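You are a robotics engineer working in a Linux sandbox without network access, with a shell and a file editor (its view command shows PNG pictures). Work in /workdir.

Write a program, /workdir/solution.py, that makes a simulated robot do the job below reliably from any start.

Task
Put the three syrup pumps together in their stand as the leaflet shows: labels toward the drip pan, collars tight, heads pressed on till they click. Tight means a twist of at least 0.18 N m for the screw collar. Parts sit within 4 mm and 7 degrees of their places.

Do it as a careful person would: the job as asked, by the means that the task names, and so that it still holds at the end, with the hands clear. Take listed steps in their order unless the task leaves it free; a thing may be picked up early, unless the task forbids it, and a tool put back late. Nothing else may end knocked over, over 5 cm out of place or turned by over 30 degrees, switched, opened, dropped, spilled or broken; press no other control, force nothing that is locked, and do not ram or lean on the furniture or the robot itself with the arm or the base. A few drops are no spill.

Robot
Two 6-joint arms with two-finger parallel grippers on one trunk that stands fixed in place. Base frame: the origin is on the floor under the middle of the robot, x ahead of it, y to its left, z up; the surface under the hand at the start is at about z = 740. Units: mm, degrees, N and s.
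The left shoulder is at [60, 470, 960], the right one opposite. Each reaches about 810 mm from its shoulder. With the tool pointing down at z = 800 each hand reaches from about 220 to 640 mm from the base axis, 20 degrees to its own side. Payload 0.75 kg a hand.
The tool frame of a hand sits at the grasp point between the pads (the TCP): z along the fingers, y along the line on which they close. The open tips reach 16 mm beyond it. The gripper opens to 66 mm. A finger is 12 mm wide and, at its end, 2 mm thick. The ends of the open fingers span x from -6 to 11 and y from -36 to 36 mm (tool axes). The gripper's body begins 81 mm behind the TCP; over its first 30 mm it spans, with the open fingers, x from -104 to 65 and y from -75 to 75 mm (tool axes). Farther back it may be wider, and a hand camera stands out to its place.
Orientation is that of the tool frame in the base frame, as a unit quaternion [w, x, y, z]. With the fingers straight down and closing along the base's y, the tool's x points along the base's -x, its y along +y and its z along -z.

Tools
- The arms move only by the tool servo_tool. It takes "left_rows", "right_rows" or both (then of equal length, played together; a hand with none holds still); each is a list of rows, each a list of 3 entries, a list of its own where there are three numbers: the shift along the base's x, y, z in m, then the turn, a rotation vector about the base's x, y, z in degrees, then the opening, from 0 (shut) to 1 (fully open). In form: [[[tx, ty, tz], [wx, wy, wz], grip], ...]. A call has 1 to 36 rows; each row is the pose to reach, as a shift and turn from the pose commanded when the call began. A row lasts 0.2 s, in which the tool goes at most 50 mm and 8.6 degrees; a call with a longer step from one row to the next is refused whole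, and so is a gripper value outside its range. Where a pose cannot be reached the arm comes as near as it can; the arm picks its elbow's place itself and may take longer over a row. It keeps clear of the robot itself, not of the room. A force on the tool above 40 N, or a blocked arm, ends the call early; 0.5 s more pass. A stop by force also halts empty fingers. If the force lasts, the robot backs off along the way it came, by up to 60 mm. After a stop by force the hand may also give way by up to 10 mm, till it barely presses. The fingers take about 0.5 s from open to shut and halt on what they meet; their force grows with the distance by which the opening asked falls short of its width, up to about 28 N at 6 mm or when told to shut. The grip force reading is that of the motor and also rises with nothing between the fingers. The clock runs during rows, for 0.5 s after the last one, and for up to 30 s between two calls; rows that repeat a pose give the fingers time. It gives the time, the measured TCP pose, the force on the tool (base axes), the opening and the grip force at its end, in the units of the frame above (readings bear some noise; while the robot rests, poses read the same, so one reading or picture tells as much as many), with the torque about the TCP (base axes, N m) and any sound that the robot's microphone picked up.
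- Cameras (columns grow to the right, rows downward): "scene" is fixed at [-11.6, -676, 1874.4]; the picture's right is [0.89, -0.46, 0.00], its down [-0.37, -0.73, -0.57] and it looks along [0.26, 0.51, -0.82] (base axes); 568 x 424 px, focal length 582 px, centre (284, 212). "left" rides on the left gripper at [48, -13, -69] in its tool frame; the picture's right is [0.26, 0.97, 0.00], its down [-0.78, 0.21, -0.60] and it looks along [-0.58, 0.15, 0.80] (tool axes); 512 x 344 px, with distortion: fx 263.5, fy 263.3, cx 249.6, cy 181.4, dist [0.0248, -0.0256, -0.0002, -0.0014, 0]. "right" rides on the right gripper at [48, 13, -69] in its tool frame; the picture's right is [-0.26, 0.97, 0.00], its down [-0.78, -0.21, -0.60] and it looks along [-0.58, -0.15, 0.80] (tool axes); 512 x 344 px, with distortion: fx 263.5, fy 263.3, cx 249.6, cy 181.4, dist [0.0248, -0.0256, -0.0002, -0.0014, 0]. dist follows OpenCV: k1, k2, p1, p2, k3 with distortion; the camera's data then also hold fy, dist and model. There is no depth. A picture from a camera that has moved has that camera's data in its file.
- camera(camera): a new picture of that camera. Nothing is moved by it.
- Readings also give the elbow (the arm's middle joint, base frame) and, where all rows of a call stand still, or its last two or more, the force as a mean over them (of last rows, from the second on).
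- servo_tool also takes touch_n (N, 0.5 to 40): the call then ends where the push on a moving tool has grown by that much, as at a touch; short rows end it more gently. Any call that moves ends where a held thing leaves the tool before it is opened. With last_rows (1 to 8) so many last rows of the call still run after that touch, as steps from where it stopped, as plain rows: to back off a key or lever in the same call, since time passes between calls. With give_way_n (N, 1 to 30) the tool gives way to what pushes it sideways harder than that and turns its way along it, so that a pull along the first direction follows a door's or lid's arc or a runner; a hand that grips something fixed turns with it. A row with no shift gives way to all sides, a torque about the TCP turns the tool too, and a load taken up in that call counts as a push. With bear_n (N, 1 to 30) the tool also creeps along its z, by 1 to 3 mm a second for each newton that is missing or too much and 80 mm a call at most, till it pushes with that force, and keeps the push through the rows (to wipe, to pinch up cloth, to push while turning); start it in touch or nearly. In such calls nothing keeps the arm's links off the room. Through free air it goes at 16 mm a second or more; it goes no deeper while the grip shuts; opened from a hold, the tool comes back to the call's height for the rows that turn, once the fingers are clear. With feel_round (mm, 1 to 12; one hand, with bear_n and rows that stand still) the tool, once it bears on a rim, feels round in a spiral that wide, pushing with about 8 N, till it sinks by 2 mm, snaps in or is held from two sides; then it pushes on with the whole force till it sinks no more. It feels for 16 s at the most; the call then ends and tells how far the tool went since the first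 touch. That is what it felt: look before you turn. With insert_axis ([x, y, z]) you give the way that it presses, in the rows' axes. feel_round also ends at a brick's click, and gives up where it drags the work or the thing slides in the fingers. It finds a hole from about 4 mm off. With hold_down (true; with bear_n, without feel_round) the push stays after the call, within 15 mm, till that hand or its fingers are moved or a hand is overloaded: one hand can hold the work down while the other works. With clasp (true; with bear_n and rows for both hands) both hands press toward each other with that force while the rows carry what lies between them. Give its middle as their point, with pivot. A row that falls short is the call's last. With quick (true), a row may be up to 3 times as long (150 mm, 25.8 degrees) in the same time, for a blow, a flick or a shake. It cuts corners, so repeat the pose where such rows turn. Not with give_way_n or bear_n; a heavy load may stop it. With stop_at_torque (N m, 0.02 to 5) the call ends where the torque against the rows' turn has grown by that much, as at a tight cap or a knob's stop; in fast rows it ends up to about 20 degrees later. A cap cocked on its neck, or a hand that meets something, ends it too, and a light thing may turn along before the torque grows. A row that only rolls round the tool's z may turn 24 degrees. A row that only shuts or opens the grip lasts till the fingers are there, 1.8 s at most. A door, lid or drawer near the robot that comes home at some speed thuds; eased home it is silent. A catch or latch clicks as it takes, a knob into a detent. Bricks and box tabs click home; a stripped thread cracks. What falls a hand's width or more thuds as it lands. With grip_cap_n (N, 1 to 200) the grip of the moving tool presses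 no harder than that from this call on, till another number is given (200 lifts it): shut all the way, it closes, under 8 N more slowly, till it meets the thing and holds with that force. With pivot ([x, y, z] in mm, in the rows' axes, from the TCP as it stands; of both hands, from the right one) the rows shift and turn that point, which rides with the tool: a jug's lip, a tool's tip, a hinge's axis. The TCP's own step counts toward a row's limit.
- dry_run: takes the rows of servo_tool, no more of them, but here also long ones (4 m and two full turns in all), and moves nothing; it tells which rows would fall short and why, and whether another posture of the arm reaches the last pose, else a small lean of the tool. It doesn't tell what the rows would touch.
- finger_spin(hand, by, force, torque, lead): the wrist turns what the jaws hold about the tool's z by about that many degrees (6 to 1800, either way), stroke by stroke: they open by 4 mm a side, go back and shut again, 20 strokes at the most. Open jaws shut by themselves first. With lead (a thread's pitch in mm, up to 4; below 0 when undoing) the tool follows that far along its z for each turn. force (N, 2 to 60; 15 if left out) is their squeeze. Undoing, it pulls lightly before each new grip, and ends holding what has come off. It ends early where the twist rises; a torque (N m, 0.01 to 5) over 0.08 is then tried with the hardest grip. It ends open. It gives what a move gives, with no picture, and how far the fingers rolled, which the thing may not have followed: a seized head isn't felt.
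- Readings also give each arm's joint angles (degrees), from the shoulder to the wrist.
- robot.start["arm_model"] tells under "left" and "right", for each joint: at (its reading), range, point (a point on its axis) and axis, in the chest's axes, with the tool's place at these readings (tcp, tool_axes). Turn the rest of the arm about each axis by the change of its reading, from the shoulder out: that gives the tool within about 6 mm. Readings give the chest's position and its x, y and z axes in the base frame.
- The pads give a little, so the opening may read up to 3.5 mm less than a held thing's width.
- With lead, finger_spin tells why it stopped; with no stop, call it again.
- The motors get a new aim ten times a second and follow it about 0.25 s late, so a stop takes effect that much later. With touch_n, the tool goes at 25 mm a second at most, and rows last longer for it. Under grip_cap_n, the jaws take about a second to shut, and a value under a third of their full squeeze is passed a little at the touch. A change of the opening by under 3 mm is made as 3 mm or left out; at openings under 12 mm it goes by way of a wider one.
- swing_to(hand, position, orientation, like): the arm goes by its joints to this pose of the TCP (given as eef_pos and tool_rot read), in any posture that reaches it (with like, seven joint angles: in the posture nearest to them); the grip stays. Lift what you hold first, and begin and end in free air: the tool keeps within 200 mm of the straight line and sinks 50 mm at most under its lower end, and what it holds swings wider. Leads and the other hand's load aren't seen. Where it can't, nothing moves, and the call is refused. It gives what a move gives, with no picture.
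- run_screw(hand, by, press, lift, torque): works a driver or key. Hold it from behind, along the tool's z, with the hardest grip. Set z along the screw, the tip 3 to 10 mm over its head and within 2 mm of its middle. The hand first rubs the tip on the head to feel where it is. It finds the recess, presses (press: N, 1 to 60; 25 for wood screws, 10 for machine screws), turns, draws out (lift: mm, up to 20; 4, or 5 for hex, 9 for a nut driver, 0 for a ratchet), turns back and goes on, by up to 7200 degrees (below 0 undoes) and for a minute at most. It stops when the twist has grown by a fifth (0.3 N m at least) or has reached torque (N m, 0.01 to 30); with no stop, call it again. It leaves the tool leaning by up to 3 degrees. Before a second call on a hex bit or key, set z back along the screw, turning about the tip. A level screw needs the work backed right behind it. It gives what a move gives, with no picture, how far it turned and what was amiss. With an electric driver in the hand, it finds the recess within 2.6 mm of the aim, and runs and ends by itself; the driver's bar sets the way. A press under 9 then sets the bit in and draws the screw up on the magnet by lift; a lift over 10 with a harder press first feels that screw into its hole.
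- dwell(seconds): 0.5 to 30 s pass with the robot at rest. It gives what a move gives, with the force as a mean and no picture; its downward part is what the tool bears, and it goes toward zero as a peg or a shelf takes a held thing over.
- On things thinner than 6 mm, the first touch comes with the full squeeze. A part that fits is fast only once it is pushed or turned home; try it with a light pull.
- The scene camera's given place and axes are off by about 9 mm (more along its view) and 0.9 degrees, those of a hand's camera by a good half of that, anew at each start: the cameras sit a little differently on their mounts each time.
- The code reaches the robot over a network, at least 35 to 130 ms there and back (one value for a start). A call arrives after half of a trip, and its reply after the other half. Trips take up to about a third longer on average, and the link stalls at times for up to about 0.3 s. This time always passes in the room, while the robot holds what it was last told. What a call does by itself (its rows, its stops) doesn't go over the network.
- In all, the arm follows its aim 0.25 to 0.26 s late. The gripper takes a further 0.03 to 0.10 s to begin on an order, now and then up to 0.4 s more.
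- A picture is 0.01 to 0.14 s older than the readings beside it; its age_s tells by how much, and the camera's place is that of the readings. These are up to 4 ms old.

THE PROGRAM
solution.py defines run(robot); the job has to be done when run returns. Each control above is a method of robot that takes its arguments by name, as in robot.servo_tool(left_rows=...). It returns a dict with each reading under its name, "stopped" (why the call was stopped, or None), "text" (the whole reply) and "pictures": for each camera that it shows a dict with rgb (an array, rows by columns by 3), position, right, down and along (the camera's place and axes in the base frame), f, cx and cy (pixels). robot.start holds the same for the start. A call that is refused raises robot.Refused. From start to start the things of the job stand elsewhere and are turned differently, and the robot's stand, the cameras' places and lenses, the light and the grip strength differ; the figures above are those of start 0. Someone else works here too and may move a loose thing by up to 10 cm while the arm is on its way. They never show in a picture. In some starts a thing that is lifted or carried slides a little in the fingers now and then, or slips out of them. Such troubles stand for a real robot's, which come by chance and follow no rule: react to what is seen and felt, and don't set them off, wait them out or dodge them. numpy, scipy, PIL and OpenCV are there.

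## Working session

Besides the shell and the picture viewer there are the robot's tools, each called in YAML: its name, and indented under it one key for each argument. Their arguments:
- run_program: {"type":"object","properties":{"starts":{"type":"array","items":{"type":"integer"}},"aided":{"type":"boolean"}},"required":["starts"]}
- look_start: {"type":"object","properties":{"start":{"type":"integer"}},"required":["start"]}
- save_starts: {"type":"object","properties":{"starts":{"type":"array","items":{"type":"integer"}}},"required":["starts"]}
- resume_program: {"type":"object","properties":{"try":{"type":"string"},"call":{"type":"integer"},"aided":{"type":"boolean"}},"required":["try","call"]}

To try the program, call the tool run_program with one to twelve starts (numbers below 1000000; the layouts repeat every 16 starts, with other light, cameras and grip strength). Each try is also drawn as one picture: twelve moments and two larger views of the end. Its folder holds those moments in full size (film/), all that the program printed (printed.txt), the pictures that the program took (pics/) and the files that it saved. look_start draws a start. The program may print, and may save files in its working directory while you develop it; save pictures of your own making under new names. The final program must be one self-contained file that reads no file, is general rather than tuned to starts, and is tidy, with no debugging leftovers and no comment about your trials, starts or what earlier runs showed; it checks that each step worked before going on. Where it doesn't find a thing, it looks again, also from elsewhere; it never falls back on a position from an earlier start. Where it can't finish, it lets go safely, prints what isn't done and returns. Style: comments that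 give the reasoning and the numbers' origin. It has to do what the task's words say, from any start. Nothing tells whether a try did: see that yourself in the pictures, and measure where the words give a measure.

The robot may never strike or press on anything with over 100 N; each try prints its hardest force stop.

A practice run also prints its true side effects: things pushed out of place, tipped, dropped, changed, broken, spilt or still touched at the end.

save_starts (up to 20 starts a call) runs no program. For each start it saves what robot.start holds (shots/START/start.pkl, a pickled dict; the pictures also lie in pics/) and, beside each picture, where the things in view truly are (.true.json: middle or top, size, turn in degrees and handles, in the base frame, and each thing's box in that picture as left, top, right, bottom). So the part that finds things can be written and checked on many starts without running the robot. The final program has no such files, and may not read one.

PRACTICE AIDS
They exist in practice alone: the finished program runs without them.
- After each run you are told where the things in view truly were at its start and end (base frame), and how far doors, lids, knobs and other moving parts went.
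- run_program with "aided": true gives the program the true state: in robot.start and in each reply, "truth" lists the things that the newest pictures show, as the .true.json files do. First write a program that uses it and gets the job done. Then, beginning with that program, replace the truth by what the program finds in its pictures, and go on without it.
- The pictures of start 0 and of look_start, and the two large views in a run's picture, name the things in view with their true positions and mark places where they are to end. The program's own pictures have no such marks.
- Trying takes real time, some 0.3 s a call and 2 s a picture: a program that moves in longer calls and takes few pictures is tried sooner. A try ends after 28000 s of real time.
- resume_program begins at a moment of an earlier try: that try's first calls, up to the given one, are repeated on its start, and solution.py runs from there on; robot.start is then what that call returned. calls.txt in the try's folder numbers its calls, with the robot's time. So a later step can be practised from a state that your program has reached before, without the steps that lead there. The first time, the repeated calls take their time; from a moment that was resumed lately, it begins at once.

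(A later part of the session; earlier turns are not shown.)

```bash
cd /workdir/dev; cat src/40_world.py src/45_find.py
```

```text
# --------------------------------------------------------------------------------------
# What the program believes: the arms' reading errors and the pose of each thing
# --------------------------------------------------------------------------------------
SYRUPS = ('honey', 'mustard', 'molasses')       # the leaflet's order, from the pan's side left to right
PLAY = np.array([.5, .5, .3, .2, .2, .7])       # how closely a part lies where its base holds it, in mm and degrees
LOST = [30, 30, 15, 10, 10, 20]                 # so much doubt that the pictures alone decide


class Thing:
    def __init__(self, name, slot):
        self.name, self.kind = name, 'bottle' if name in SYRUPS else name
        self.shape, self.slot = SHAPES[self.kind], slot
        self.lost = True            # its place is not known
        self.misses = 0             # pictures in a row that should have shown it and did not
        self.faces = np.zeros(4)    # of a bottle: the evidence for the label on each face
        self.pose = np.eye(4)       # in the base frame, or in the tool frame while it is held
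        self.holder = None          # the side of the hand that holds it
        self.base = None            # the thing that it sits in or on
        self.firm = False           # known to stand level, or to be seated on its base

    @property
    def middle(self):
        return app(self.pose, self.shape.middle)

    @property
    def leeway(self):
        """How it may have moved unnoticed; between the pads it can only slide along them and swing."""
        if self.holder:
            return np.array([5, .3, 5, 2, 9, 5])
        turn = min(np.degrees(4 / self.shape.reach), 6)
        if self.firm:
            return 2 * PLAY if self.base else np.array([4, 4, .4, .2, .2, turn])
        return np.array([3, 3, 3, 4, 4, turn])


class Body:
    """One arm's geometry with the errors of its readings.

    The errors are an offset for each joint, a shift of the whole arm, the camera's shift and
    turn on its mount, and a small part of the joint offsets that wanders with the posture.
    """
    OFFSETS, SHIFT, MOUNT, WANDER = slice(0, 6), slice(6, 9), slice(9, 15), slice(15, 21)
    # The hand lies "mostly 2 to 6 degrees" off, most of it at the wrist; the camera is
    # off by some mm, more along its view, and by half a degree.
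    DOUBT = np.array([1, 1.2, 1.5, 2.5, 2.5, 2.5, 5, 5, 6, 3.5, 3.5, 9, .5, .5, .5] + [.06] * 6)

    def __init__(self, start, side, slot):
        self.side, self.slot = side, slot
        self.links = Linkage(start, side)
        self.errors = np.zeros(21)
        self.q = self.seen_at = self.links.read(start, side)
        self.nominal = inv(self.links.forward(self.q)[0]) @ camera_pose(start['pictures'][side])

    @property
    def offsets(self):
        return self.errors[self.OFFSETS] + self.errors[self.WANDER]

    @property
    def mount(self):
        d = self.errors[self.MOUNT]
        return self.nominal @ frame(d[:3], rot(d[3:]))

    def tool(self, q=None):
        """Where the tool truly is at these readings."""
        return shifted(self.links.forward((self.q if q is None else q) + self.offsets)[0], self.errors[self.SHIFT])

    def solve(self, T):
        """The readings at which the tool truly has this pose."""
        return self.links.inverse(shifted(T, -self.errors[self.SHIFT])) - self.offsets


class World:
    """A Kalman filter over both arms' errors and all things' poses, fed by the edges in pictures."""

    def __init__(self, start):
        self.bodies = {side: Body(start, side, slice(21 * i, 21 * i + 21)) for i, side in enumerate(('left', 'right'))}
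        names = ('stand', 'board', 'rack', 'pan', 'grate') + SYRUPS + ('pump', 'collar', 'head') * 3
        self.things = [Thing(name, slice(42 + 6 * i, 48 + 6 * i)) for i, name in enumerate(names)]
        self.P = np.diag(np.r_[Body.DOUBT, Body.DOUBT, LOST * len(names)] ** 2)
        self.wood = {}      # the board's colour in each camera

    def put(self, thing, pose, doubt, holder=None, base=None, hand=None):
        """Start a thing afresh at a pose, to within these standard deviations from the hand or else its base."""
        thing.pose, thing.holder, thing.base = pose, holder, base
        thing.lost, thing.firm, thing.misses = False, False, 0
        G = np.eye(len(self.P))
        G[thing.slot] = self.hand_motion(hand, hand.q, pose[:3, 3]) if hand else 0
        if base and not hand:
            G[thing.slot, base.slot] = carry(pose[:3, 3] - base.pose[:3, 3])
        self.P = G @ self.P @ G.T
        self.P[thing.slot, thing.slot] += np.diag(np.square(doubt))

    def move(self, thing, pose):
        """The thing has turned up at another pose, and what sits on it has gone along."""
        change = pose @ inv(thing.pose)
        for other in self.load_of(thing):
            other.pose, other.lost, other.misses = change @ other.pose, False, 0

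    def lose(self, thing):
        thing.pose, thing.holder, thing.base, thing.firm = self.where(thing), None, None, False
        thing.faces[:] = 0
        self.loosen(thing, LOST)
        for other in self.load_of(thing):
            other.lost = True

    def all(self, kind):
        return [thing for thing in self.things if kind in (thing.kind, thing.name)]

    def known(self):
        return [thing for thing in self.things if not thing.lost]

    def in_place(self):
        return [thing for thing in self.known() if not thing.holder]

    def where(self, thing):
        return self.bodies[thing.holder].tool() @ thing.pose if thing.holder else thing.pose

    def load_of(self, thing):
        """The thing and all that sits on it."""
        return [thing] + [t for other in self.things if other.base is thing for t in self.load_of(other)]

    def loosen(self, thing, doubt):
        """The thing may have moved by so much, and what sits on it along with it."""
        G = np.zeros((len(self.P), 6))
        for other in self.load_of(thing):
            G[other.slot] = carry(other.pose[:3, 3] - thing.pose[:3, 3]) * doubt
        self.P += G @ G.T

    def hand_motion(self, body, q, at):
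        """How the errors shift and turn the hand at a point."""
        H = np.zeros((6, len(self.P)))
        own = H[:, body.slot]
        own[:, body.OFFSETS] = own[:, body.WANDER] = body.links.jacobian(q + body.offsets, at - body.errors[body.SHIFT])
        own[:3, body.SHIFT] = np.eye(3)
        return H

    def mount_motion(self, body, camera, at):
        H = np.zeros((6, len(self.P)))
        H[:, body.slot][:, body.MOUNT] = carry(at - camera[:3, 3]) @ np.kron(np.eye(2), camera[:3, :3])
        return H

    def camera(self, view):
        body = self.bodies[view.side]
        return body.tool(view.q) @ body.mount

    def fit(self, view, shape, pose, doubt=np.zeros(6), thing=None, believed=True):
        """Fit a shape at a pose with some doubt; if the pose is `believed`, with the filter's doubt on top."""
        body, camera, at = self.bodies[view.side], self.camera(view), pose[:3, 3]
        H = -self.hand_motion(body, view.q, at) - self.mount_motion(body, camera, at)
        if thing and thing.holder:
            holder = self.bodies[thing.holder]
            H += self.hand_motion(holder, holder.q, at)
            H[:, thing.slot] = np.kron(np.eye(2), holder.tool()[:3, :3])
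        elif thing:
            H[:, thing.slot] = np.eye(6)
        cover = believed * H @ self.P @ H.T + np.diag(np.square(doubt) + 1e-4)
        fit = Fit(view, camera, shape, pose, cover, self.in_front(camera, shape, pose, thing))
        fit.H = H
        return fit

    def in_front(self, camera, shape, pose, but=None):
        """The things that may hide some of a shape from a camera."""
        def cone(shape, pose):
            sight = app(pose, shape.middle) - camera[:3, 3]
            return unit(sight), np.arcsin(min(shape.reach / norm(sight), 1))
        axis, half = cone(shape, pose)
        others = [(t.shape, self.where(t)) for t in self.known() if t is not but]
        return [other for other, (a, h) in zip(others, (cone(*o) for o in others))
                if np.arccos(np.clip(a @ axis, -1, 1)) < half + h]

    def update(self, H, weight, pull):
        PH = self.P @ H.T
        gain = PH @ np.linalg.inv(np.eye(len(H)) + weight @ H @ PH)
        change = gain @ pull
        self.P -= gain @ weight @ PH.T
        self.P = (self.P + self.P.T) / 2
        for body in self.bodies.values():
            body.errors += change[body.slot]
        for thing in self.things:
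            thing.pose = nudge(thing.pose, change[thing.slot])

    def pin(self, thing, pose, doubt):
        """Take it as known that the thing has this pose, on its base if any, to within these standard deviations."""
        H, thing.firm = np.eye(len(self.P))[thing.slot], True
        if thing.base:
            H[:, thing.base.slot] = -carry(thing.pose[:3, 3] - thing.base.pose[:3, 3])
        weight = np.diag(1 / np.square(doubt))
        self.update(H, weight, weight @ gap(pose, thing.pose))

    def level(self, thing):
        """What stands about upright, clear of the board's edge, is exactly level and at its support's height."""
        x, y, z = thing.pose[:3, 3]
        beyond = (np.abs(app(inv(self.things[1].pose), (x, y, z))) - SHAPES['board'].high)[:2].max()
        height = BOARD if beyond < 0 else TABLE
        near = abs(z - height) < 3.5 + 2.5 * np.sqrt(self.P[thing.slot, thing.slot][2, 2])
        if near and abs(beyond) > 10 and tilt_of(thing.pose) < 8 and not thing.base:
            self.pin(thing, upright(x, y, height, yaw_of(thing.pose)), [1e3, 1e3, .2, .1, .1, 1e3])

    def adopt(self, thing, fits):
        """Take in several fits of a thing at once."""
        fits = [fit for fit in fits if fit.good]
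        if fits:
            self.update(np.vstack([fit.H for fit in fits]), block_diag(*[fit.weight for fit in fits]),
                        np.concatenate([fit.pull for fit in fits]))
        self.level(thing)
        for fit in fits * (thing.kind == 'bottle'):
            self.see_label(fit.view, thing)

    def measure(self, thing, views):
        """Whether one pose of a thing suits several views; in a single one, any parallel edge may pass for its own."""
        tries = []
        for widths in ((1, .3, 0), (2.5, 1, .3, 0)):
            pose = thing.pose
            for width in widths:
                fits = [self.fit(view, thing.shape, pose, .7 * PLAY, thing, believed=False) for view in views]
                fits = [fit for fit in fits if fit.count]
                if width and fits:
                    pose = nudge(pose, search(fits, np.diag((width * thing.leeway) ** 2)))
            tries.append((joint_grade(fits) * (len(fits) > 1) - .04 * len(tries), pose, fits))
            if tries[0][0] > .95:
                break
        grade, pose, fits = max(tries, key=lambda found: found[0])
        if grade < .74:
            return False
        self.move(thing, pose)
        self.loosen(thing, thing.leeway)
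        self.adopt(thing, fits)
        return True

    def see_fingers(self, view):
        """The fingers' outline tells how the camera sits on the hand."""
        body = self.bodies[view.side]
        view.mask()
        H = -self.mount_motion(body, body.mount, np.zeros(3))
        fit = Fit(view, body.mount, finger_edges(view.width), np.eye(4), H @ self.P @ H.T + 1e-4 * np.eye(6))
        view.field = None
        if fit.share > .7:
            self.update(H, fit.weight, fit.pull)

    def see(self, view, things=None):
        """Correct everything by one picture; gives the fit of each thing that it should show."""
        body = self.bodies[view.side]
        # The wandering part is forgotten over some 25 degrees of travel, and a little at each picture.
        keep = min(.97, np.exp(-norm(view.q - body.seen_at) / 25))
        body.seen_at = view.q
        wander = np.arange(len(self.P))[body.slot][body.WANDER]
        body.errors[body.WANDER] *= keep
        self.P[wander] *= keep
        self.P[:, wander] *= keep
        self.P[wander, wander] += (1 - keep ** 2) * body.DOUBT[body.WANDER] ** 2
        view.mask(body.mount)
        fits = {}
        # Large things first: they steady the camera's pose for the small ones.
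        for thing in sorted(self.known() if things is None else things, key=lambda t: (t.kind == 'board', -t.shape.reach)):
            fit = self.fit(view, thing.shape, self.where(thing), thing=thing)
            if not fit.count:
                continue
            clear = (fit.seen > .5 or thing.holder) and fit.scale.mean() > .7
            if clear and fit.grade < .92 and thing.kind != 'board':
                before = self.P.copy()
                self.loosen(thing, thing.leeway)
                wider = self.fit(view, thing.shape, self.where(thing), thing=thing)
                fit, self.P = (wider, self.P) if wider.grade > max(fit.grade + .13, .9) else (fit, before)
            fits[thing] = fit
            if fit.good:
                self.update(fit.H, fit.weight, fit.pull)
                thing.misses = 0
                if thing.kind == 'bottle':
                    self.see_label(view, thing)
            elif clear:
                thing.misses += 1
        return fits

    def see_label(self, view, bottle):
        """No syrup has any blue in it, so the white label stands out from the face below it in blue."""
        camera, pose = self.camera(view), self.where(bottle)
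        others = self.in_front(camera, bottle.shape, pose, bottle)
        for face in range(4):
            T = pose @ spin(2, 90 * face)
            points = app(T, lattice([-25], [29, 33, 41, 44, 53, 56], np.linspace(-16, 16, 6))[:, [2, 0, 1]])
            sight = camera[:3, 3] - points.mean(0)
            facing = -unit(sight) @ T[:3, 1]
            shown = view.unhidden(camera, points, others)
            if facing > .25 and norm(sight) < 420 and shown[:12].mean() > .45 and shown[12:].mean() > .45:
                blue = view.colours(camera, points)[:, 2] / self.wood[view.side][2]
                step = np.median(blue[12:][shown[12:]]) - np.median(blue[:12][shown[:12]])
                # A label makes 0.4 to 1 of the board's blue, a bare face about none.
                bottle.faces[face] += np.clip((step - .28) * 9, -2.5, 4) * min(2 * facing, 1) * shown.mean()


# --------------------------------------------------------------------------------------
# Finding things whose place is not known
# --------------------------------------------------------------------------------------
def resting(kind, *turns):
    """The pose of a thing that lies on the plane z = 0 after turns about x, y and z."""
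    T = np.eye(4)
    for axis, degrees in turns:
        T = T @ spin(axis, degrees)
    return raised(T, -app(T, SHAPES[kind].skin)[:, 2].min())


# Upright first. A pump lies on its flange and the end of its tube, a head on its side and its spout.
RESTS = {kind: [np.eye(4)] for kind in SHAPES}
RESTS['bottle'] += [resting('bottle', (0, 90))]
RESTS['pump'] = [resting('pump', (0, 83))]
RESTS['collar'] += [resting('collar', (0, 90)), resting('collar', (0, 180))]
RESTS['head'] += [resting('head', (1, 90), (2, 11)), resting('head', (1, -90), (2, -11)), resting('head', (1, 180))]
PERIODS = {'stand': 360, 'head': 360, 'pump': 360}      # the others look the same after half a turn

# Colours against the board's, as logarithms: brightness, green over red, blue over red.
DARK, PALE = (-1.15, .05, .28), (.05, .09, .37)
COLOURS = {'head': DARK, 'grate': DARK, 'collar': PALE, 'pan': PALE, 'pump': PALE, 'rack': PALE,
           'stand': (-1., .19, .6), 'honey': (-.7, -.44, -1.3), 'mustard': (-.36, -.04, -1.), 'molasses': (-1.4, -.26, -.38)}
COLOUR_SPREAD = (.6, .2, .35)


class Search:
    """Looks for things in some views of a patch of the table.

    Each view is laid flat on planes at many heights. On the plane at an edge's true height
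    all views agree on it, and there a thing's level edges can be matched at every place and turn.
    """
    CELL, STEP = 2., 4.

    def __init__(self, world, views, low, high):
        self.world, self.views = world, [(view, world.camera(view)) for view in views]
        self.low, self.size = np.array(low), tuple(int(n) for n in np.subtract(high, low) / self.CELL)
        self.layers = {}

    def layer(self, level):
        if level not in self.layers:
            plane = np.c_[self.CELL * np.eye(4, 2), np.r_[self.low, TABLE + level * self.STEP, 1]]
            total, count = np.zeros(self.size[::-1] + (2,), np.float32), .7
            for view, camera in self.views:
                M = view.K @ inv(camera)[:3] @ plane
                flat, free = (cv2.warpPerspective(image, M, self.size, flags=cv2.WARP_INVERSE_MAP | cv2.INTER_LINEAR)
                              for image in (view.logged, view.free))
                depth = M[2, 0] * np.arange(self.size[0]) + M[2, 1] * np.arange(self.size[1])[:, None] + M[2, 2]
                # Beyond half a metre a pixel is larger than a cell.
                weight = (free * (depth > 0) * np.clip((520 - depth) / 200, 0, 1)).astype(np.float32)
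                total += edge_field(flat, .04) * weight[..., None]
                count = count + weight
            self.layers[level] = total / np.atleast_3d(count)
        return self.layers[level]

    def match(self, points, along):
        """How well edge points with these directions fit, for each place in the patch."""
        (w, h), score = self.size, np.zeros(self.size[::-1], np.float32)
        cells = np.round((points - TABLE * UP) / [self.CELL, self.CELL, self.STEP]).astype(int)
        for (i, j, level), way in zip(cells, -doubled(along) / len(points)):
            if abs(i) < w and abs(j) < h:
                part = self.layer(level)[max(j, 0):h + min(j, 0), max(i, 0):w + min(i, 0)]
                score[max(-j, 0):h - max(j, 0), max(-i, 0):w - max(i, 0)] += cv2.transform(part, way[None])
        return score

    def guesses(self, kind, rest, heights):
        """The poses, resting so on one of these heights, at which the most edges show; best first."""
        shape, found = SHAPES[kind], []
        points, along, _ = shape.outline(app(inv(rest), app(rest, shape.middle) + 600 * UP))
        along = along @ rest[:3, :3].T
        level = np.flatnonzero(np.abs(along[:, 2]) < .5)
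        level = level[np.linspace(0, len(level) - 1, min(len(level), 70)).astype(int)]
        # From one turn to the next the thing's ends move by two cells.
        turns = np.arange(0, PERIODS.get(kind, 180), np.degrees(2 * self.CELL / shape.reach))
        for height in heights:
            best, which = np.full(self.size[::-1], -1, np.float32), np.zeros(self.size[::-1])
            for turn in turns:
                T = upright(0, 0, height, turn)
                score = self.match(app(T @ rest, points[level]), unit(along[level, :2]) @ T[:2, :2].T)
                which[score > best] = turn
                best = np.maximum(best, score)
            for j, i in np.argwhere((best == cv2.dilate(best, np.ones((7, 7)))) & (best > .35 * best.max())):
                found.append((best[j, i], upright(*self.low + self.CELL * np.array([i, j]), height, which[j, i]) @ rest))
        return [pose for _, pose in sorted(found, key=lambda guess: -guess[0])[:300]]

    def nearest(self, shape, pose):
        """Up to six views that show the thing, nearest first."""
        points = app(pose, shape.skin)
        distances = [norm(camera[:3, 3] - points.mean(0)) for _, camera in self.views]
        return [self.views[i] for i in np.argsort(distances) if distances[i] < 400 + shape.reach
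                and self.views[i][0].shows(self.views[i][1], points).mean() > min(.3, 30 / shape.reach)][:6]

    def possible(self, name, shape, pose):
        """Whether a thing at this pose would rest on something, cut into nothing and have its colour."""
        if name not in COLOURS:
            return True
        points = app(pose, shape.skin)
        column, gaps = np.vstack([points + UP * h for h in (0, 4, 8, 12)]), [np.inf]
        for other in self.world.in_place():
            if other.kind != 'board' and norm(other.middle - points.mean(0)) < other.shape.reach + shape.reach + 5:
                gaps += [other.shape.distance(app(inv(other.pose), column)).min(),
                         shape.distance(app(inv(pose) @ other.pose, other.shape.skin)).min()]
        foot = points[:, 2].min()
        if min(gaps) < -3 or foot < TABLE - 12 or (foot > BOARD + 9 and min(gaps) > 6):
            return False
        inside, misfits = .3 * points.mean(0) + .7 * points, []
        for view, camera in self.nearest(shape, pose):
            shown = view.shows(camera, inside)
            if shown.any():
                red, green, blue = np.median(view.colours(camera, inside[shown]), 0) / self.world.wood[view.side] + .01
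                tone = np.log([(red + green + blue) / 3, green / red, blue / red])
                misfits.append(norm((tone - COLOURS[name]) / COLOUR_SPREAD))
        # In some of the views another thing may stand in front.
        return len(misfits) > 0 and np.percentile(misfits, 30) < 1.2

    def confirm(self, shape, pose):
        """Fit a guess to the nearest views together; gives its grade and the pose."""
        world, views = self.world, self.nearest(shape, pose)
        doubt = np.repeat([3., min(np.degrees(6 / shape.reach), 10)], 3)
        for narrowing in (1, 1, .4, .1):
            fits = [world.fit(view, shape, pose, doubt * narrowing) for view, _ in views]
            fits = [fit for fit in fits if fit.count]
            weight, pull = np.diag(doubt ** -2), np.zeros(6)
            for fit in fits:
                trust = np.linalg.inv(np.eye(6) + fit.weight @ fit.H @ world.P @ fit.H.T) * fit.share ** 2
                weight, pull = weight + trust @ fit.weight, pull + trust @ fit.pull
            pose = nudge(pose, np.linalg.solve(weight, pull))
        return joint_grade(fits), pose

    def find(self, thing, heights):
        """The likeliest poses of a thing, each with its grade, best first."""
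        found = []
        for rest in RESTS[thing.kind]:
            guesses = (pose for pose in self.guesses(thing.kind, rest, heights)
                       if self.possible(thing.name, thing.shape, pose))
            found += [self.confirm(thing.shape, pose) for pose in itertools.islice(guesses, 8)]
        return sorted(found, key=lambda match: -match[0])
```

```bash
cd /workdir/dev; cat src/50_arm.py src/60_plan.py src/70_move.py
```

```text
# --------------------------------------------------------------------------------------
# Moving a soft arm to within a fraction of a millimetre
# --------------------------------------------------------------------------------------
OPEN = 66.


class Arm:
    """Aims each joint past its target by what sag and friction will take away again."""
    STIFFNESS = np.radians([200, 285, 227, 60, 60, 20])     # N m per degree

    def __init__(self, robot, body):
        self.robot, self.body, self.side, self.links = robot, body, body.side, body.links
        self.aim = body.q.copy()            # the commanded pose, as joint angles
        self.bias = -self.sag(body.q)       # the part of the lag that no model explains
        self.way = np.zeros(6)              # how each joint last moved
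        self.opening = OPEN
        self.held, self.grasp = None, 0.    # the thing in the fingers, and their opening as they took it
        self.parked = False
        self.take(robot.start)

    def take(self, reply):
        self.body.q = self.links.read(reply, self.side)
        self.width = reply[self.side + '_gripper_width']
        self.reply = reply

    def stretch(self, q):
        a, b = self.links.lengths[:2] * np.sin(np.radians([q[1] + self.links.crook, q[1] + q[2]]))
        return (a + b - 450) / 100

    def sag(self, q):
        return np.array([0, -.58, .1, 0, 0, 0]) * self.stretch(q)

    def friction(self, q):
        """Half of each joint's dead band, taken a little small so that a reversal never overshoots."""
        return .85 * np.array([.27, .77 + .16 * self.stretch(q), .3, .15, .08, .3])

    def follow(self, path, force=0., **options):
        """Run through joint angles, one to a row, and end pushing down with a force."""
        aims, last = [self.aim], self.body.q
        for i, q in enumerate(path):
            moving = np.abs(q - last) > .06
            self.way, last = np.where(moving, np.sign(q - last), self.way), np.where(moving, q, last)
            push = np.degrees(self.links.jacobian(q)[2]) * -1e-3 * np.ravel(force)[min(i, np.size(force) - 1)]
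            aim = q + self.bias + self.sag(q) + self.friction(q) * self.way + push / self.STIFFNESS
            aims += self.rows(aims[-1], aim)
        # The robot solves for its joints anew only when 0.4 degrees or 1 mm are missing;
        # a last row that rolls by more than that makes it take up the whole aim.
        aims.insert(-1, aims[-1] - [0, 0, 0, 0, 0, .85 * (self.way[5] or 1)])
        aims = np.array(aims)
        while len(aims) > 1:
            # A call has 36 rows at most, and its turns are told from where it began, so they stay well under 180.
            turns = [norm(self.step(aims[0], aim)[3:]) for aim in aims[1:37]]
            count = int(np.cumprod(np.less(turns, 120)).sum())
            self.send(aims[1:count + 1], **options)
            aims = aims[count:]

    def step(self, a, b):
        return gap(self.links.forward(b)[0], self.links.forward(a)[0])

    def rows(self, a, b):
        """The way between two aims in steps within a row's limits of 50 mm and 8.6 degrees."""
        step = self.step(a, b)
        if norm(step[:3]) < 44 and norm(step[3:]) < 7 and norm(b - a) < 30:
            return [b]
        return self.rows(a, (a + b) / 2) + self.rows((a + b) / 2, b)

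    def send(self, aims, **options):
        steps = [self.step(self.aim, aim) for aim in aims]
        rows = [[(d[:3] / 1000).tolist(), d[3:].tolist(), self.opening / OPEN] for d in steps]
        self.take(self.robot.servo_tool(**{self.side + '_rows': rows}, **options))
        self.aim = aims[-1]
        stopped = self.reply['stopped']
        if stopped:
            self.resume('measured one' in stopped)
            raise Trouble(stopped)

    def resume(self, at_rest=False):
        """After a stop or one of the robot's own routines, the command is near where the arm is."""
        q = self.body.q
        self.aim, self.way = q + (0 if at_rest else self.bias + self.sag(q)), np.zeros(6)

    def set_fingers(self, opening, **options):
        self.opening = min(opening, OPEN)
        self.send([self.aim], **options)

    def relax(self):
        """Aim at the middle of each joint's dead band: the hand then stays put and presses on nothing."""
        self.way = np.zeros(6)
        self.follow([self.body.q])

    def roll(self, by, step, **options):
        """Turn the last joint alone, so many degrees to a row."""
        start, rows = self.aim, int(np.ceil(abs(by) / step))
        try:
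            for aims in np.array_split(np.linspace(start, start + [0, 0, 0, 0, 0, by], rows + 1)[1:],
                                       int(max(rows / 36.1, abs(by) / 160)) + 1):
                self.send(aims, **options)
        except Trouble:
            if 'torque grew' not in self.reply['stopped']:
                raise
            self.aim = np.r_[start[:5], self.body.q[5]]

    def twist(self):
        """The torque of the last joint in N m, as the mean of some readings."""
        moments = [self.reply[self.side + '_moment']]
        moments += [self.robot.dwell(seconds=.5)[self.side + '_moment'] for _ in range(2)]
        return -np.mean(moments, 0) @ self.pose()[:3, 2]

    def pose(self):
        return self.body.tool()

    def glide(self, goal, pace=6., learn=True, **options):
        """A straight move at `pace` mm a row, slowing at the end so that the joints do not swing on."""
        start = self.pose()
        d = gap(goal, start)
        rows = int(max(norm(d[:3]) / pace, norm(d[3:]) / 3)) + 1
        shares = np.sin(np.linspace(0, np.pi / 2, rows + rows // 2 + 1)[1:])
        path = self.body.solve(np.array([nudge(start, d * share) for share in shares]))
        self.follow(path, **options)
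        if learn:
            self.learn(path[-1])

    def learn(self, wanted):
        # Each move ends 0.1 to 0.2 degrees astray by chance, so a small miss is only half believed.
        miss = wanted - self.body.q
        self.bias += np.clip(miss, -2, 2) * np.where(np.abs(miss) > .35, .85, .5)

    def settle(self, goal, within=1., points=np.zeros((1, 3)), tries=6):
        """Come down to a pose until some points that ride with the hand are within so many mm sideways.

        Each joint takes a short run-up the way it will go on, so its friction has no slack left.
        """
        q = self.body.solve(goal)
        back = self.body.solve(raised(goal, 6)) - q
        back = np.sign(back + 1e-3) * np.maximum(np.abs(back), .35)
        for _ in range(tries):
            self.follow([q + back * share for share in (1, 1, .5, .15, 0)])
            self.learn(q)
            miss = app(goal, points) - app(self.pose(), points)
            if norm(miss[:, :2]).max() < within and np.abs(miss[:, 2]).max() < 2 and norm(gap(goal, self.pose())[3:]) < 1:
                return True
        return False


# --------------------------------------------------------------------------------------
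# Planning: what the arms reach, what the hands would touch, where to grip
# --------------------------------------------------------------------------------------
HIGH = 940.     # with the tool this high, the fingers pass over a finished bottle (892) by 30 mm


def as_balls(points):
    return np.pad(points, ((0, 0), (0, 1)))


def hand_balls(width):
    """The hand as balls (x, y, z, radius) in the tool frame."""
    corners = finger_sections(width)
    fingers = [a + (b - a) * share for finger in corners for a, b in zip(finger, finger[1:]) for share in (0, .5)]
    fingers = np.vstack([np.vstack([c, (c[:2] + c[2:]) / 2]) for c in fingers])
    rail = lattice([-12, 12], np.linspace(-63, 63, 8), [-94], [15])
    cameras = np.vstack([lattice([54], [-13, 13], [-78], [14]), lattice([-88, -66], [-9, 9], [-118], [20])])
    wrist = [[0, 0, -125, 38], [0, 0, -165, 42], [0, 0, -200, 45]]
    return np.vstack([as_balls(fingers), rail, cameras, wrist])


FOREARM = lattice([0], [0], [-40, -80, -120, -160], [30])       # balls back from the wrist


def room(poses, balls, obstacles, far=40., table=True):
    """For each pose of the balls, the least distance to the obstacles or the table, up to `far`."""
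    points = np.einsum('nij,bj->nbi', poses[:, :3, :3], balls[:, :3]) + poses[:, None, :3, 3]
    radii = np.broadcast_to(balls[:, 3], points.shape[:2])
    least = np.minimum(points[..., 2] - radii - (TABLE if table else 0), far)
    for shape, pose in obstacles:
        local = (points - pose[:3, 3]) @ pose[:3, :3]
        near = np.maximum(shape.low - local, local - shape.high).max(-1) - radii < far
        if near.any():
            least[near] = np.minimum(least[near], shape.distance(local[near]) - radii[near])
    return least.min(1)


def strain(body, poses):
    """How awkward the arm is at each pose: about 0 at ease, infinite out of range.

    A nearly straight elbow or wrist turns the joints' friction into large errors of the hand.
    """
    q = body.solve(poses)
    bend = np.minimum(q[..., 2], q[..., 2] + body.offsets[2]) - body.links.crook
    inside = ((q > body.links.range[:, 0] + 7) & (q < body.links.range[:, 1] - 7)).all(-1)
    inside &= (bend > 17) & (q[..., 2] < 160) & (q[..., 4] > 17) & (np.abs(q[..., 3]) < 100)
    cost = (np.maximum(55 - bend, 0) / 25) ** 2 + (np.maximum(40 - q[..., 4], 0) / 20) ** 2 + (q[..., 3] / 70) ** 2
    return np.where(inside, cost + (q[..., 5] / 200) ** 2, np.inf)


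def effort(body, poses):
    """The strain, and the lean of the tool: an upright hand sees and places best."""
    return strain(body, poses) + ((180 - tilt_of(poses)) / 35) ** 2


class Grips:
    """Ways to hold a thing: the tool's pose in its frame, the width gripped, the opening beforehand."""
    PAD = (3., 0., 8.)      # the middle of the pads' lower ends, in the tool frame

    def __init__(self, spots, tilts):
        rows = [(upright(x, y, z, yaw) @ spin(1, 180 - tilt) @ frame(np.negative(self.PAD)), width, cost)
                for x, y, z, yaws, width, cost in spots for yaw in yaws for tilt in tilts]
        self.holds, self.widths, self.costs = (np.array(column) for column in zip(*rows))
        self.openings = np.minimum(self.widths + 16, OPEN)


AROUND = np.arange(0, 360, 15)
LEANS = (0, 10, 20, 28, 36, 44, -12)
ANY_LEAN = LEANS + (-28, -46, -54, -62, -76, -90, 62, 76, 90, 105, 120, 134, 180, -160, -136, -118)
GRIPS = {
    'stand': Grips([(x, 30, 25, (90, 270), 26, .3) for x in (-39, 39)] + [(0, 1.2, 25, (0, 180), 6, 0)] +
                   [(x, 1.2, 25, (0, 180), 6, 2) for x in (-78, 78)] + [(0, 58.8, 25, (0, 180), 6, 1.5)], LEANS),
    # By the neck, or, to stand it up again, by the body near its centre of weight.
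    'bottle': Grips([(0, 0, 81, AROUND, 26, 0), (0, 0, 50, AROUND[::6], 50, 2)], ANY_LEAN),
    # Round the whole pan the rear finger would meet the bottles, so it is pinched by a wall.
    'pan': Grips([(x, y, 13, (0, 180), 2, abs(x) / 40) for x in (-35, 0, 35) for y in (-23.3, 23.3)], LEANS),
    'grate': Grips([(0, 0, 22, (0, 180), 11, 0), (0, 0, 22, (90, 270), 28, .5)], LEANS),
    'pump': Grips([(0, 0, 89, AROUND, 13.4, 0)], ANY_LEAN),
    'collar': Grips([(0, 0, 11, AROUND, 36, 0), (0, 0, 7.5, AROUND[::2], 36, 1)], ANY_LEAN),
    # The fingers keep 55 degrees or more away from the spout, unless they come from its side.
    'head': Grips([(0, 0, 13, [a + b for a in (90, 270) for b in range(-36, 37, 12)], 24, 0),
                   (0, 0, 8, (0, 180, 12, 168, 192, 348), 24, 2)], ANY_LEAN),
}


# --------------------------------------------------------------------------------------
# Getting about
# --------------------------------------------------------------------------------------
class Mover:
    def __init__(self, robot):
        self.robot = robot
        self.world = World(robot.start)
        self.arms = [Arm(robot, body) for body in self.world.bodies.values()]
        self.stand, self.board = self.world.things[:2]

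    def obstacles(self, but=()):
        easel = [] if self.board.lost else [(EASEL, self.board.pose @ EASEL_PLACE)]
        return [(thing.shape, thing.pose) for thing in self.world.in_place() if thing not in but] + easel

    def balls(self, arm):
        """The hand and what it holds."""
        balls = hand_balls(max(arm.width, arm.opening))
        if arm.held:
            balls = np.vstack([balls, as_balls(app(arm.held.pose, arm.held.shape.skin))])
        return balls

    def lifted(self, arm, pose, by):
        """Joint angles for a pose raised by so much, drawn in toward the shoulder if that is too far."""
        pose = raised(pose, by)
        wrist = app(pose, -UP * arm.links.lengths[2]) - arm.links.shoulder
        level = np.sqrt(max(.98 * arm.links.lengths[:2].sum() ** 2 - wrist[2] ** 2, 1))
        return arm.body.solve(shifted(pose, np.r_[wrist[:2] * min(level / norm(wrist[:2]) - 1, 0), 0]))

    def travel(self, arm, goal, floor=0.):
        for other in self.arms:
            if other is not arm:
                self.park(other)
        arm.parked = False
        self.go(arm, goal, floor)

    def park(self, arm):
        """Out to its own side, high above everything."""
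        if not arm.parked:
            self.go(arm, upright(330, arm.links.shoulder[1], 1030) @ spin(1, 180), HIGH)
            arm.parked = True

    def go(self, arm, goal, floor):
        """Up, across and down again, no higher than it takes to pass everything by 20 mm."""
        start, balls, obstacles = arm.pose(), self.balls(arm), self.obstacles()
        heights = np.array([start[2, 3], goal[2, 3]])
        enough = 20
        if norm(gap(goal, start) / [40, 40, 100, 20, 20, 20]) < 1:
            enough = min(20, room(np.array([start, goal]), balls, obstacles).min() - 1)
        for level in np.arange(max(heights.min(), floor), 1200, 15):
            rises = np.maximum(level - heights, 0)
            across = np.linspace(self.lifted(arm, start, rises[0]), self.lifted(arm, goal, rises[1]), 25)
            if room(np.array([arm.body.tool(q) for q in across]), balls, obstacles).min() >= enough:
                break
        way = np.array([arm.body.q] + [self.lifted(arm, start, h) for h in np.linspace(0, rises[0], 6)[1:]] +
                       list(across) + [self.lifted(arm, goal, h) for h in np.linspace(rises[1], 0, 6)[1:]])
        poses = np.array([arm.links.forward(q)[0] for q in way])
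        steps = np.array([gap(a, b) for a, b in zip(poses[1:], poses)])
        # On average 22 mm or 4.5 degrees to a row, starting and ending softly.
        clock = np.r_[0, np.cumsum(np.maximum(norm(steps[:, :3]) / 22, norm(steps[:, 3:]) / 4.5) + 1e-6)]
        ticks = clock[-1] * (1 - np.cos(np.linspace(0, np.pi, int(clock[-1]) + 4)[1:])) / 2
        arm.follow(np.array([np.interp(ticks, clock, joint) for joint in way.T]).T)
        arm.learn(way[-1])
```

```bash
cd /workdir/dev; cat src/72_look.py src/74_handle.py
```

```text
# --------------------------------------------------------------------------------------
# Looking
# --------------------------------------------------------------------------------------
FIELD = (200, -500), (740, 680)     # corners of the part of the table that the hands can reach


class Observer(Mover):
    def snap(self, arm):
        picture = self.robot.camera(camera=arm.side)['pictures'][arm.side]
        view = View(picture, arm.side, arm.links.inverse(camera_pose(picture) @ inv(arm.body.nominal)), arm.width)
        view.mask(arm.body.mount)
        return view

    def look(self, arm, thing):
        """Take a picture, correct everything by it, and tell whether it shows a thing where it should be."""
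        fit = self.world.see(self.snap(arm)).get(thing)
        return fit is not None and fit.good

    def vantage(self, arm, points, distance, earlier=(), along=None, floor=0.):
        """A pose from which the camera sees some points clear of the fingers: its cost, it, the line of sight.

        The line of sight is to differ from the earlier ones, and to run along a given one if there is one.
        """
        yaw, tilt, roll = lattice(AROUND, [-25, -12, 0, 15, 30, 42], [-15, 0, 15]).T
        poses = spin(2, yaw) @ spin(1, 180 - tilt) @ spin(0, roll)
        eyes = poses @ arm.body.mount
        sights = eyes[:, :3, :3] @ unit(np.array([0, -.22, 1]))     # 12 degrees off the middle, away from the fingers
        places = points.mean(0) - sights * distance
        poses[:, :3, 3] = places - eyes[:, :3, 3]
        cost = .5 * effort(arm.body, poses) + norm(arm.body.solve(poses) - arm.body.q) / 200 + arm.parked
        cost += sum(3 * np.exp(-(norm(sights - before) / .45) ** 2) for before in earlier)
        cost += 0 if along is None else 8 * norm(sights - along) ** 2
        cost[poses[:, 2, 3] < floor] = np.inf
        obstacles, best = self.obstacles(), (np.inf, None, None)
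        screens = [(shape, pose) for shape, pose in obstacles if shape.distance(app(inv(pose), points)).max() > 3]
        for i in np.argsort(cost):
            if cost[i] >= best[0]:
                break
            if room(poses[i, None], self.balls(arm), obstacles)[0] > 22:
                hidden = np.any([shape.hides(app(inv(pose), places[i]), app(inv(pose), points))
                                 for shape, pose in screens] + [np.zeros(len(points))], axis=0)
                best = min(best, (cost[i] + 6 * hidden.mean(), poses[i], sights[i]), key=lambda option: option[0])
        return best

    def face(self, points, distance, earlier, arms=None, **wishes):
        """Bring the handiest camera to a vantage; gives its arm, or None if there is no vantage."""
        options = [(*self.vantage(arm, points, distance, earlier[-3:], **wishes), arm) for arm in arms or self.arms]
        _, pose, sight, arm = min(options, key=lambda option: option[0])
        if pose is None:
            return None
        earlier.append(sight)
        self.travel(arm, pose, wishes.get('floor', 0))
        return arm

    def inspect(self, thing):
        """Whether close pictures from different sides show a thing about where it should be."""
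        points = app(thing.pose, thing.shape.skin[::len(thing.shape.skin) // 30 + 1])
        points, earlier, views = points[points[:, 2] >= np.median(points[:, 2]) - 1], [], []
        for _ in range(3):
            arm = (self.face(points, 150 + thing.shape.reach / 2, earlier) or
                   self.face(points, 250 + thing.shape.reach / 2, earlier))
            if arm:
                views.append(self.snap(arm))
                self.world.see(views[-1], [other for other in self.world.known() if other not in self.world.load_of(thing)])
            if len(views) > 1 and self.world.measure(thing, views):
                return True
        return False

    def tour(self, targets, arms=None):
        """Pictures of these places from high above, where nothing unknown can be in the way."""
        views, earlier = [], []
        for x, y in targets:
            for inward in (0, .1, .2):
                target = np.array([[x + (300 - x) * inward, y * (1 - inward), BOARD + 20]])
                arm = self.face(target, 280, earlier, arms, floor=HIGH, along=-UP * .4)
                if arm:
                    views.append(self.snap(arm))
                    break
        return views

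    def overview(self, shift):
        """Both arms go over their halves in two rows, and both look at the middle."""
        return [view for arm, ys in zip(self.arms, ((10, 70, 220, 370, 520), (90, 30, -110, -240, -370)))
                for view in self.tour([(x + shift[0], y + shift[1]) for i, y in enumerate(ys)
                                       for x in (360, 560)[::(-1) ** i]], [arm])]

    def calibrate(self, views):
        """Find the stand in a single view; its many crisp edges then tell both arms' errors."""
        world, stand = self.world, self.stand
        for view in views[::3]:
            world.see_fingers(view)
        for view in views:
            view.mask(world.bodies[view.side].mount)
        for view in views:
            for pose in Search(world, [view], *FIELD).guesses('stand', np.eye(4), [BOARD])[:2]:
                fit = world.fit(view, stand.shape, pose, [5, 5, 0, 0, 0, 3])
                if fit.grade > .93 and fit.seen > .5:
                    world.put(stand, pose, [20, 20, .2, .05, .05, 8])
                    stand.firm = True
                    for other in sorted(views, key=lambda other: other is not view):
                        world.see(other)
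                    return True
        return False

    def survey(self):
        """Find everything, the large things first, and go over the table again for what is missing."""
        world, board, views = self.world, self.board, []
        for shift in ((0, 0), (40, -60), (-40, 60)):
            views += self.overview(shift)
            if self.stand.lost and not self.calibrate(views):
                continue
            if board.lost:
                pose = Search(world, views, *FIELD).find(board, [BOARD])[0][1]
                world.put(board, upright(*pose[:2, 3], BOARD, wrap(yaw_of(pose), 180)), [5, 30, .2, .05, .05, 2])
                for view in views:
                    world.see(view, [board])
                points = app(board.pose, lattice(np.linspace(-130, 130, 8), np.linspace(-380, 380, 20), [0]))
                for side in world.bodies:
                    shots = [(view, world.camera(view)) for view in views if view.side == side]
                    world.wood[side] = np.median(np.vstack([view.colours(camera, points[view.shows(camera, points)])
                                                            for view, camera in shots
                                                            if view.shows(camera, points).any()]), 0)
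            for kinds in (('rack', 'pan', 'grate', 'bottle'), ('collar', 'head')):
                self.discover([t for t in world.things if t.lost and t.kind in kinds], views, FIELD, (TABLE, BOARD))
            if all(not thing.lost or thing.kind == 'pump' for thing in world.things):
                break
        if board.lost:
            raise Trouble('the stand is nowhere to be seen')
        rack = world.all('rack')[0]
        for pump, x in zip(world.all('pump'), (-50, 0, 50) * (not rack.lost)):
            world.put(pump, rack.pose @ frame((x, 0, 8)), [1, 1, .5, .5, .5, .01], base=rack)
            pump.firm = True

    def discover(self, things, views, patch, heights):
        """Search some views for lost things; what is not beyond doubt has to bear a close look."""
        world, search, found = self.world, Search(self.world, views, *patch), {}
        for thing in things:
            if thing.name not in found:
                found[thing.name] = search.find(thing, heights)
            options = (match for match in found[thing.name] if search.possible(thing.name, thing.shape, match[1]))
            for grade, pose in itertools.islice(options, 3):
                if grade < .66:
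                    break
                found[thing.name] = [match for match in found[thing.name] if match[1] is not pose]
                world.move(thing, pose)
                if grade > .9:
                    world.adopt(thing, [world.fit(view, thing.shape, pose, [2, 2, 2, .5, .5, 1], thing, believed=False)
                                        for view, _ in search.nearest(thing.shape, pose)])
                    break
                if self.inspect(thing):
                    break
                world.lose(thing)

    def seek(self, thing):
        """Find a thing again: round where it last was, since it is moved by 10 cm at most, then everywhere."""
        self.world.lose(thing)
        centre, reach = thing.middle[:2], 150 + thing.shape.reach
        heights = (TABLE, BOARD)
        for turn in (0, 30):
            around = centre + spin(2, np.arange(0, 360, 60) + turn)[:, :2, 0] * (70 + 2 * turn)
            self.discover([thing], self.tour(np.clip(around, *FIELD)), (centre - reach - 2 * turn, centre + reach + 2 * turn), heights)
            if not thing.lost:
                return
        self.discover([thing], self.overview((0, 0)), FIELD, heights)
        if thing.lost:
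            raise Trouble(f'the {thing.name} is nowhere to be seen')

    def find_label(self, bottle):
        """Look at one face after another till the label's is clear, and make that the bottle's front."""
        tried, earlier = np.zeros(4), []
        for _ in range(5):
            if np.diff(np.sort(bottle.faces))[-1] > 3.2:
                break
            options = []
            for face in range(4):
                T = bottle.pose @ spin(2, 90 * face)
                points = app(T, lattice([-16, 0, 16], [-29], [31, 42, 55]))
                along = unit(T[:3, 1] - UP * .9)
                cost = min(self.vantage(arm, points, 190, along=along)[0] for arm in self.arms)
                options.append((cost + 6 * tried[face] - np.clip(bottle.faces[face], -6, 1) * 1.5, face, points, along))
            _, face, points, along = min(options, key=lambda option: option[0])
            tried[face] += 1
            arm = self.face(points, 190, earlier, along=along)
            if arm:
                self.look(arm, bottle)
        front = bottle.faces.argmax()
        bottle.pose, bottle.faces = bottle.pose @ spin(2, 90 * front), np.roll(bottle.faces, -front)


# --------------------------------------------------------------------------------------
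# Picking and placing
# --------------------------------------------------------------------------------------
HOVER = 45.     # the hand comes down on a thing from this high
DETOUR = 5.     # what it costs to put a thing down on the way, against the efforts of the arms
# Where to try next when a part misses its opening, in mm: the arm scatters by about 0.7 mm.
PECKS = [(0, 0), (0, 0), (1, 0), (-1, 0), (0, 1), (0, -1), (1.5, 1.5), (-1.5, -1.5), (1.5, -1.5), (-1.5, 1.5)]
# Heights are in mm above the seat. For each part: the height at which it is clear of its base; how closely
# it is lined up; and its gates, each with the heights aimed at in turn and the ones that show it is through.
FITTINGS = {
    'bottle': (26, .9, {26: [(18, 21), (10, 13), (-3, 3)]}),        # the pocket's rim
    'pan': (5, 1., {5: [(-3, 3.2)]}),                               # the frame on the stand
    'grate': (19, 1.4, {19: [(12, 15.5), (-3, 3)]}),                # the pan's rim
    'pump': (76, 1.2, {76: [(64, 70)], 13: [(3, 8), (-3, 3.5)]}),   # its tube, then its body enter the neck
    'collar': (39, .9, {8: [(-3, 3.2)]}),                           # over the stem, then onto the neck
    'head': (10.4, .7, {10.4: [(1.5, 7.6)]}),                       # onto the stem, down to the catch at 5
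}


class Handler(Observer):
    def usable(self, arm, holds, openings, pose, rise, thing, extra=()):
        """The cost of each hold with a thing at a pose, the hand coming down to it from `rise` above."""
        tools = pose @ holds
        cost = effort(arm.body, tools) + .5 * strain(arm.body, raised(tools, rise))
        cost[tilt_of(tools) < 120] = np.inf
        obstacles = self.obstacles([thing]) + list(extra)
        q = arm.body.solve(tools)
        forearms = shifted(spin(2, q[:, 0]) @ spin(1, q[:, 1] + q[:, 2]), (tools @ [0, 0, -arm.links.lengths[2], 1])[:, :3])
        for opening in np.unique(openings):
            some = np.isfinite(cost) & (openings == opening)
            if some.any():
                gaps = np.min([room(raised(tools[some], h), hand_balls(opening), obstacles, 15) for h in (0, 20, 40)] +
                              [room(forearms[some], FOREARM, obstacles, 15)], 0)
                cost[some] += np.where(gaps > .5, np.exp(-gaps / 3) * 3, np.inf)
        return cost

    def costs(self, thing, pose, rise=HOVER, extra=()):
        grips = GRIPS[thing.kind]
        return np.array([self.usable(arm, grips.holds, grips.openings, pose, rise, thing, extra) for arm in self.arms])

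    def free_poses(self, thing, rests, keep_off=()):
        """Poses on free parts of the board, for each rest and turn: one near the thing, one that both arms reach."""
        shape, poses = thing.shape, []
        spots = app(self.board.pose, lattice(np.linspace(-120, 120, 9), np.linspace(-360, 360, 25), [0]))
        obstacles = self.obstacles([thing, self.board]) + list(keep_off)
        reaches = np.array([norm((spots - arm.links.shoulder)[:, :2]) for arm in self.arms])
        near = norm(spots - app(self.world.where(thing), shape.middle)) + 2 * np.maximum(reaches.min(0) - 520, 0)
        outside = shape.skin[::len(shape.skin) // 40 + 1]
        for rest, turn in itertools.product(rests, AROUND[::2]):
            T = spin(2, turn) @ rest
            there = shifted(np.repeat(T[None], len(spots), 0), spots - app(T, shape.middle) * [1, 1, 0])
            corners = np.einsum('nij,bj->nbi', inv(self.board.pose) @ there, np.c_[outside, np.ones(len(outside))])
            gaps = room(raised(there, 5), as_balls(outside), obstacles, 35, table=False)
            free = (gaps > 16) & (np.abs(corners[..., :2]) < [146, 396]).all((1, 2))
            crowding = np.where(free, 4 * (35 - gaps), np.inf)
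            poses += [there[i] for i in {np.argmin(crowding + near), np.argmin(crowding + 2 * reaches.max(0))} if free[i]]
        return poses

    def lift_for(self, thing):
        return max(HOVER, FITTINGS[thing.kind][0] + 10) if thing.base else HOVER

    def plan(self, thing, goals, rise):
        """The next move toward one of some poses: cost, arm, grip, and a goal's index or a pose on the way.

        Where no one grip serves at both ends, the thing is put down once or twice and taken anew.
        """
        extra = GRIPS[thing.kind].costs
        taking = self.costs(thing, thing.pose, self.lift_for(thing)) + extra
        ends = 1.5 * np.array([self.costs(thing, goal, rise) for goal in goals])
        targets = list(range(len(goals)))
        if (taking + ends).min() > 2 * DETOUR and np.isfinite(taking).any() and np.isfinite(ends).any():
            lying = raised(thing.pose, -app(thing.pose, thing.shape.skin)[:, 2].min())
            rests = RESTS[thing.kind][:2 if thing.kind == 'collar' and tilt_of(lying) > 135 else 1]
            stops = self.free_poses(thing, rests + [lying] * (45 < tilt_of(lying) < 135 or thing.kind == 'pump'))
            there, onward = np.array([self.costs(thing, stop) for stop in stops]), ends.min(0)
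            for _ in range(2 * len(stops[:1])):
                via = there + DETOUR + (there + extra + onward).min((1, 2), keepdims=True)
                onward = np.minimum(onward, via.min(0))
            ends, targets = np.concatenate([ends, via]) if stops else ends, targets + stops
        total = taking + ends
        i, side, grip = np.unravel_index(total.argmin(), total.shape)
        return total.min(), self.arms[side], grip, targets[i]

    def reach_for(self, arm, thing, hold, opening, within=1.2):
        """Bring the open fingers round a thing, looking at it twice on the way down."""
        wide = room(raised(thing.pose @ hold, HOVER)[None], hand_balls(OPEN), self.obstacles())[0] > 8
        arm.opening = OPEN if wide else opening
        self.travel(arm, raised(thing.pose @ hold, HOVER))
        self.world.loosen(thing, .35 * thing.leeway)
        seen = self.look(arm, thing)
        if not seen and not thing.base:
            raise Trouble(f'the {thing.name} is not where it was')
        arm.opening = opening
        arm.glide(raised(thing.pose @ hold, 22))
        if not self.look(arm, thing) and not seen:
            raise Trouble(f'the {thing.name} is not where it was')
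        arm.glide(raised(thing.pose @ hold, 6))
        arm.settle(thing.pose @ hold, within)
        if norm(gap(thing.pose @ hold, arm.pose())[:3]) > 4:
            raise Trouble(f'the fingers do not get round the {thing.name}')
        arm.relax()

    def take(self, arm, thing, grip):
        grips = GRIPS[thing.kind]
        hold = grips.holds[grip]
        self.reach_for(arm, thing, hold, grips.openings[grip])
        arm.set_fingers(0)
        # The pads give, so the opening reads a little less than the width.
        if not -min(4, .6 * grips.widths[grip]) < arm.width - grips.widths[grip] < 4:
            raise Trouble(f'the fingers did not close on the {thing.name}')
        in_hand = inv(arm.pose()) @ thing.pose
        in_hand[1, 3] -= app(in_hand, app(hold, Grips.PAD))[1]      # the fingers have centred it
        self.world.put(thing, in_hand, [.7, .4, .7, 1, 1, 1], arm.side)
        arm.held, arm.grasp = thing, arm.width

    def pick_up(self, arm, thing, grip):
        lift = self.lift_for(thing) - 15 * (not thing.base)
        self.take(arm, thing, grip)
        arm.glide(raised(arm.pose(), lift), 8)
        self.watch_load(arm)

    def watch_load(self, arm):
        """See how the held thing lies in the fingers; it may have slid or swung."""
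        thing = arm.held
        if arm.width < arm.grasp - min(4, .6 * arm.grasp):
            raise Trouble(f'the {thing.name} has slipped out')
        self.world.loosen(thing, .1 * thing.leeway)
        self.world.see(self.snap(arm))

    def let_go(self, arm, base=None, seat=None):
        """Open the fingers without a jolt and draw them away upward."""
        thing = arm.held
        if seat is None:
            self.world.put(thing, self.world.where(thing), 2 * PLAY, base=base, hand=arm.body)
        else:
            self.world.put(thing, base.pose @ seat, 2 * PLAY, base=base)
        arm.held = None
        arm.relax()
        arm.set_fingers(arm.width + 14)
        arm.glide(raised(arm.pose(), HOVER), 8)
        arm.opening = OPEN

    def tool_for(self, arm, pose):
        """Where the tool has to be for the held thing to have a pose."""
        tool = pose @ inv(arm.held.pose)
        q = arm.body.solve(tool)
        if norm(gap(arm.body.tool(q), tool)) > 2 or (np.abs(q - arm.links.range.mean(1)) > np.ptp(arm.links.range, axis=1) / 2).any():
            raise Trouble(f'the {arm.held.name} cannot be brought there as it is held')
        return tool

    def put_down(self, arm, pose):
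        thing = arm.held
        self.travel(arm, self.tool_for(arm, raised(pose, 25)))
        self.watch_load(arm)
        arm.glide(self.tool_for(arm, raised(pose, 5)))
        arm.glide(self.tool_for(arm, raised(pose, -3)), 2., learn=False)
        self.let_go(arm)
        if not self.inspect(thing):
            self.seek(thing)

    def put_aside(self, arm):
        """Put the held thing down anywhere that its hold allows."""
        thing = arm.held
        poses = self.free_poses(thing, RESTS[thing.kind])
        costs = [self.usable(arm, inv(thing.pose)[None], np.array([arm.width + 14]), pose, HOVER, thing)[0] for pose in poses]
        if not np.isfinite(costs).any():
            raise Trouble(f'there is no place to put the {thing.name}')
        self.put_down(arm, poses[np.argmin(costs)])

    def insert(self, arm, base, seat):
        """Lower the held thing through its gates to a seat on a base.

        The arm is too soft to feel a touch, but a part that is in line sinks past a gate, and one that
        is not stays on top. That one is lifted, looked at, and tried a little to one side.
        """
        thing, world = arm.held, self.world
        clear, within, gates = FITTINGS[thing.kind]

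        def tool(height, aside=(0, 0)):
            return self.tool_for(arm, base.pose @ seat @ frame((*aside, height)))

        def sinks(aim, aside):
            arm.glide(tool(aim, aside), 3.5, learn=False)
            return self.height(thing, base, seat)

        self.travel(arm, tool(clear + 20))
        world.loosen(self.stand, [.7, .7, 0, 0, 0, .3])
        self.watch_load(arm)
        if self.stand.misses:
            raise Trouble('the stand is not where it was')
        # A square part has to clear its opening at all four corners.
        corners = lattice([-1, 1], [-1, 1], [0]) * thing.shape.high * (thing.kind in ('bottle', 'pan', 'grate'))
        for gate, stages in gates.items():
            for i, aside in enumerate(PECKS):
                if i or gate == max(gates):
                    if i % 2 == 0:
                        arm.glide(tool(gate + 8))
                        self.watch_load(arm)
                    arm.settle(tool(gate + 3, aside), within, app(thing.pose, corners + UP * (max(gates) - gate)))
                if all(sinks(aim, aside) < through for aim, through in stages):
                    break
            else:
                raise Trouble(f'the {thing.name} does not go in')
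        if thing.kind == 'pan':
            # Its far wall may ride on the frame unfelt, since it hinges in the pinch; a shuffle drops it in.
            for aside in ((0, 2.5), (0, -2.5), (2, 0), (-2, 0), (0, 0)):
                sinks(-1.5, aside)

    def height(self, thing, base, seat):
        return (inv(base.pose @ seat) @ self.world.where(thing))[2, 3]
```

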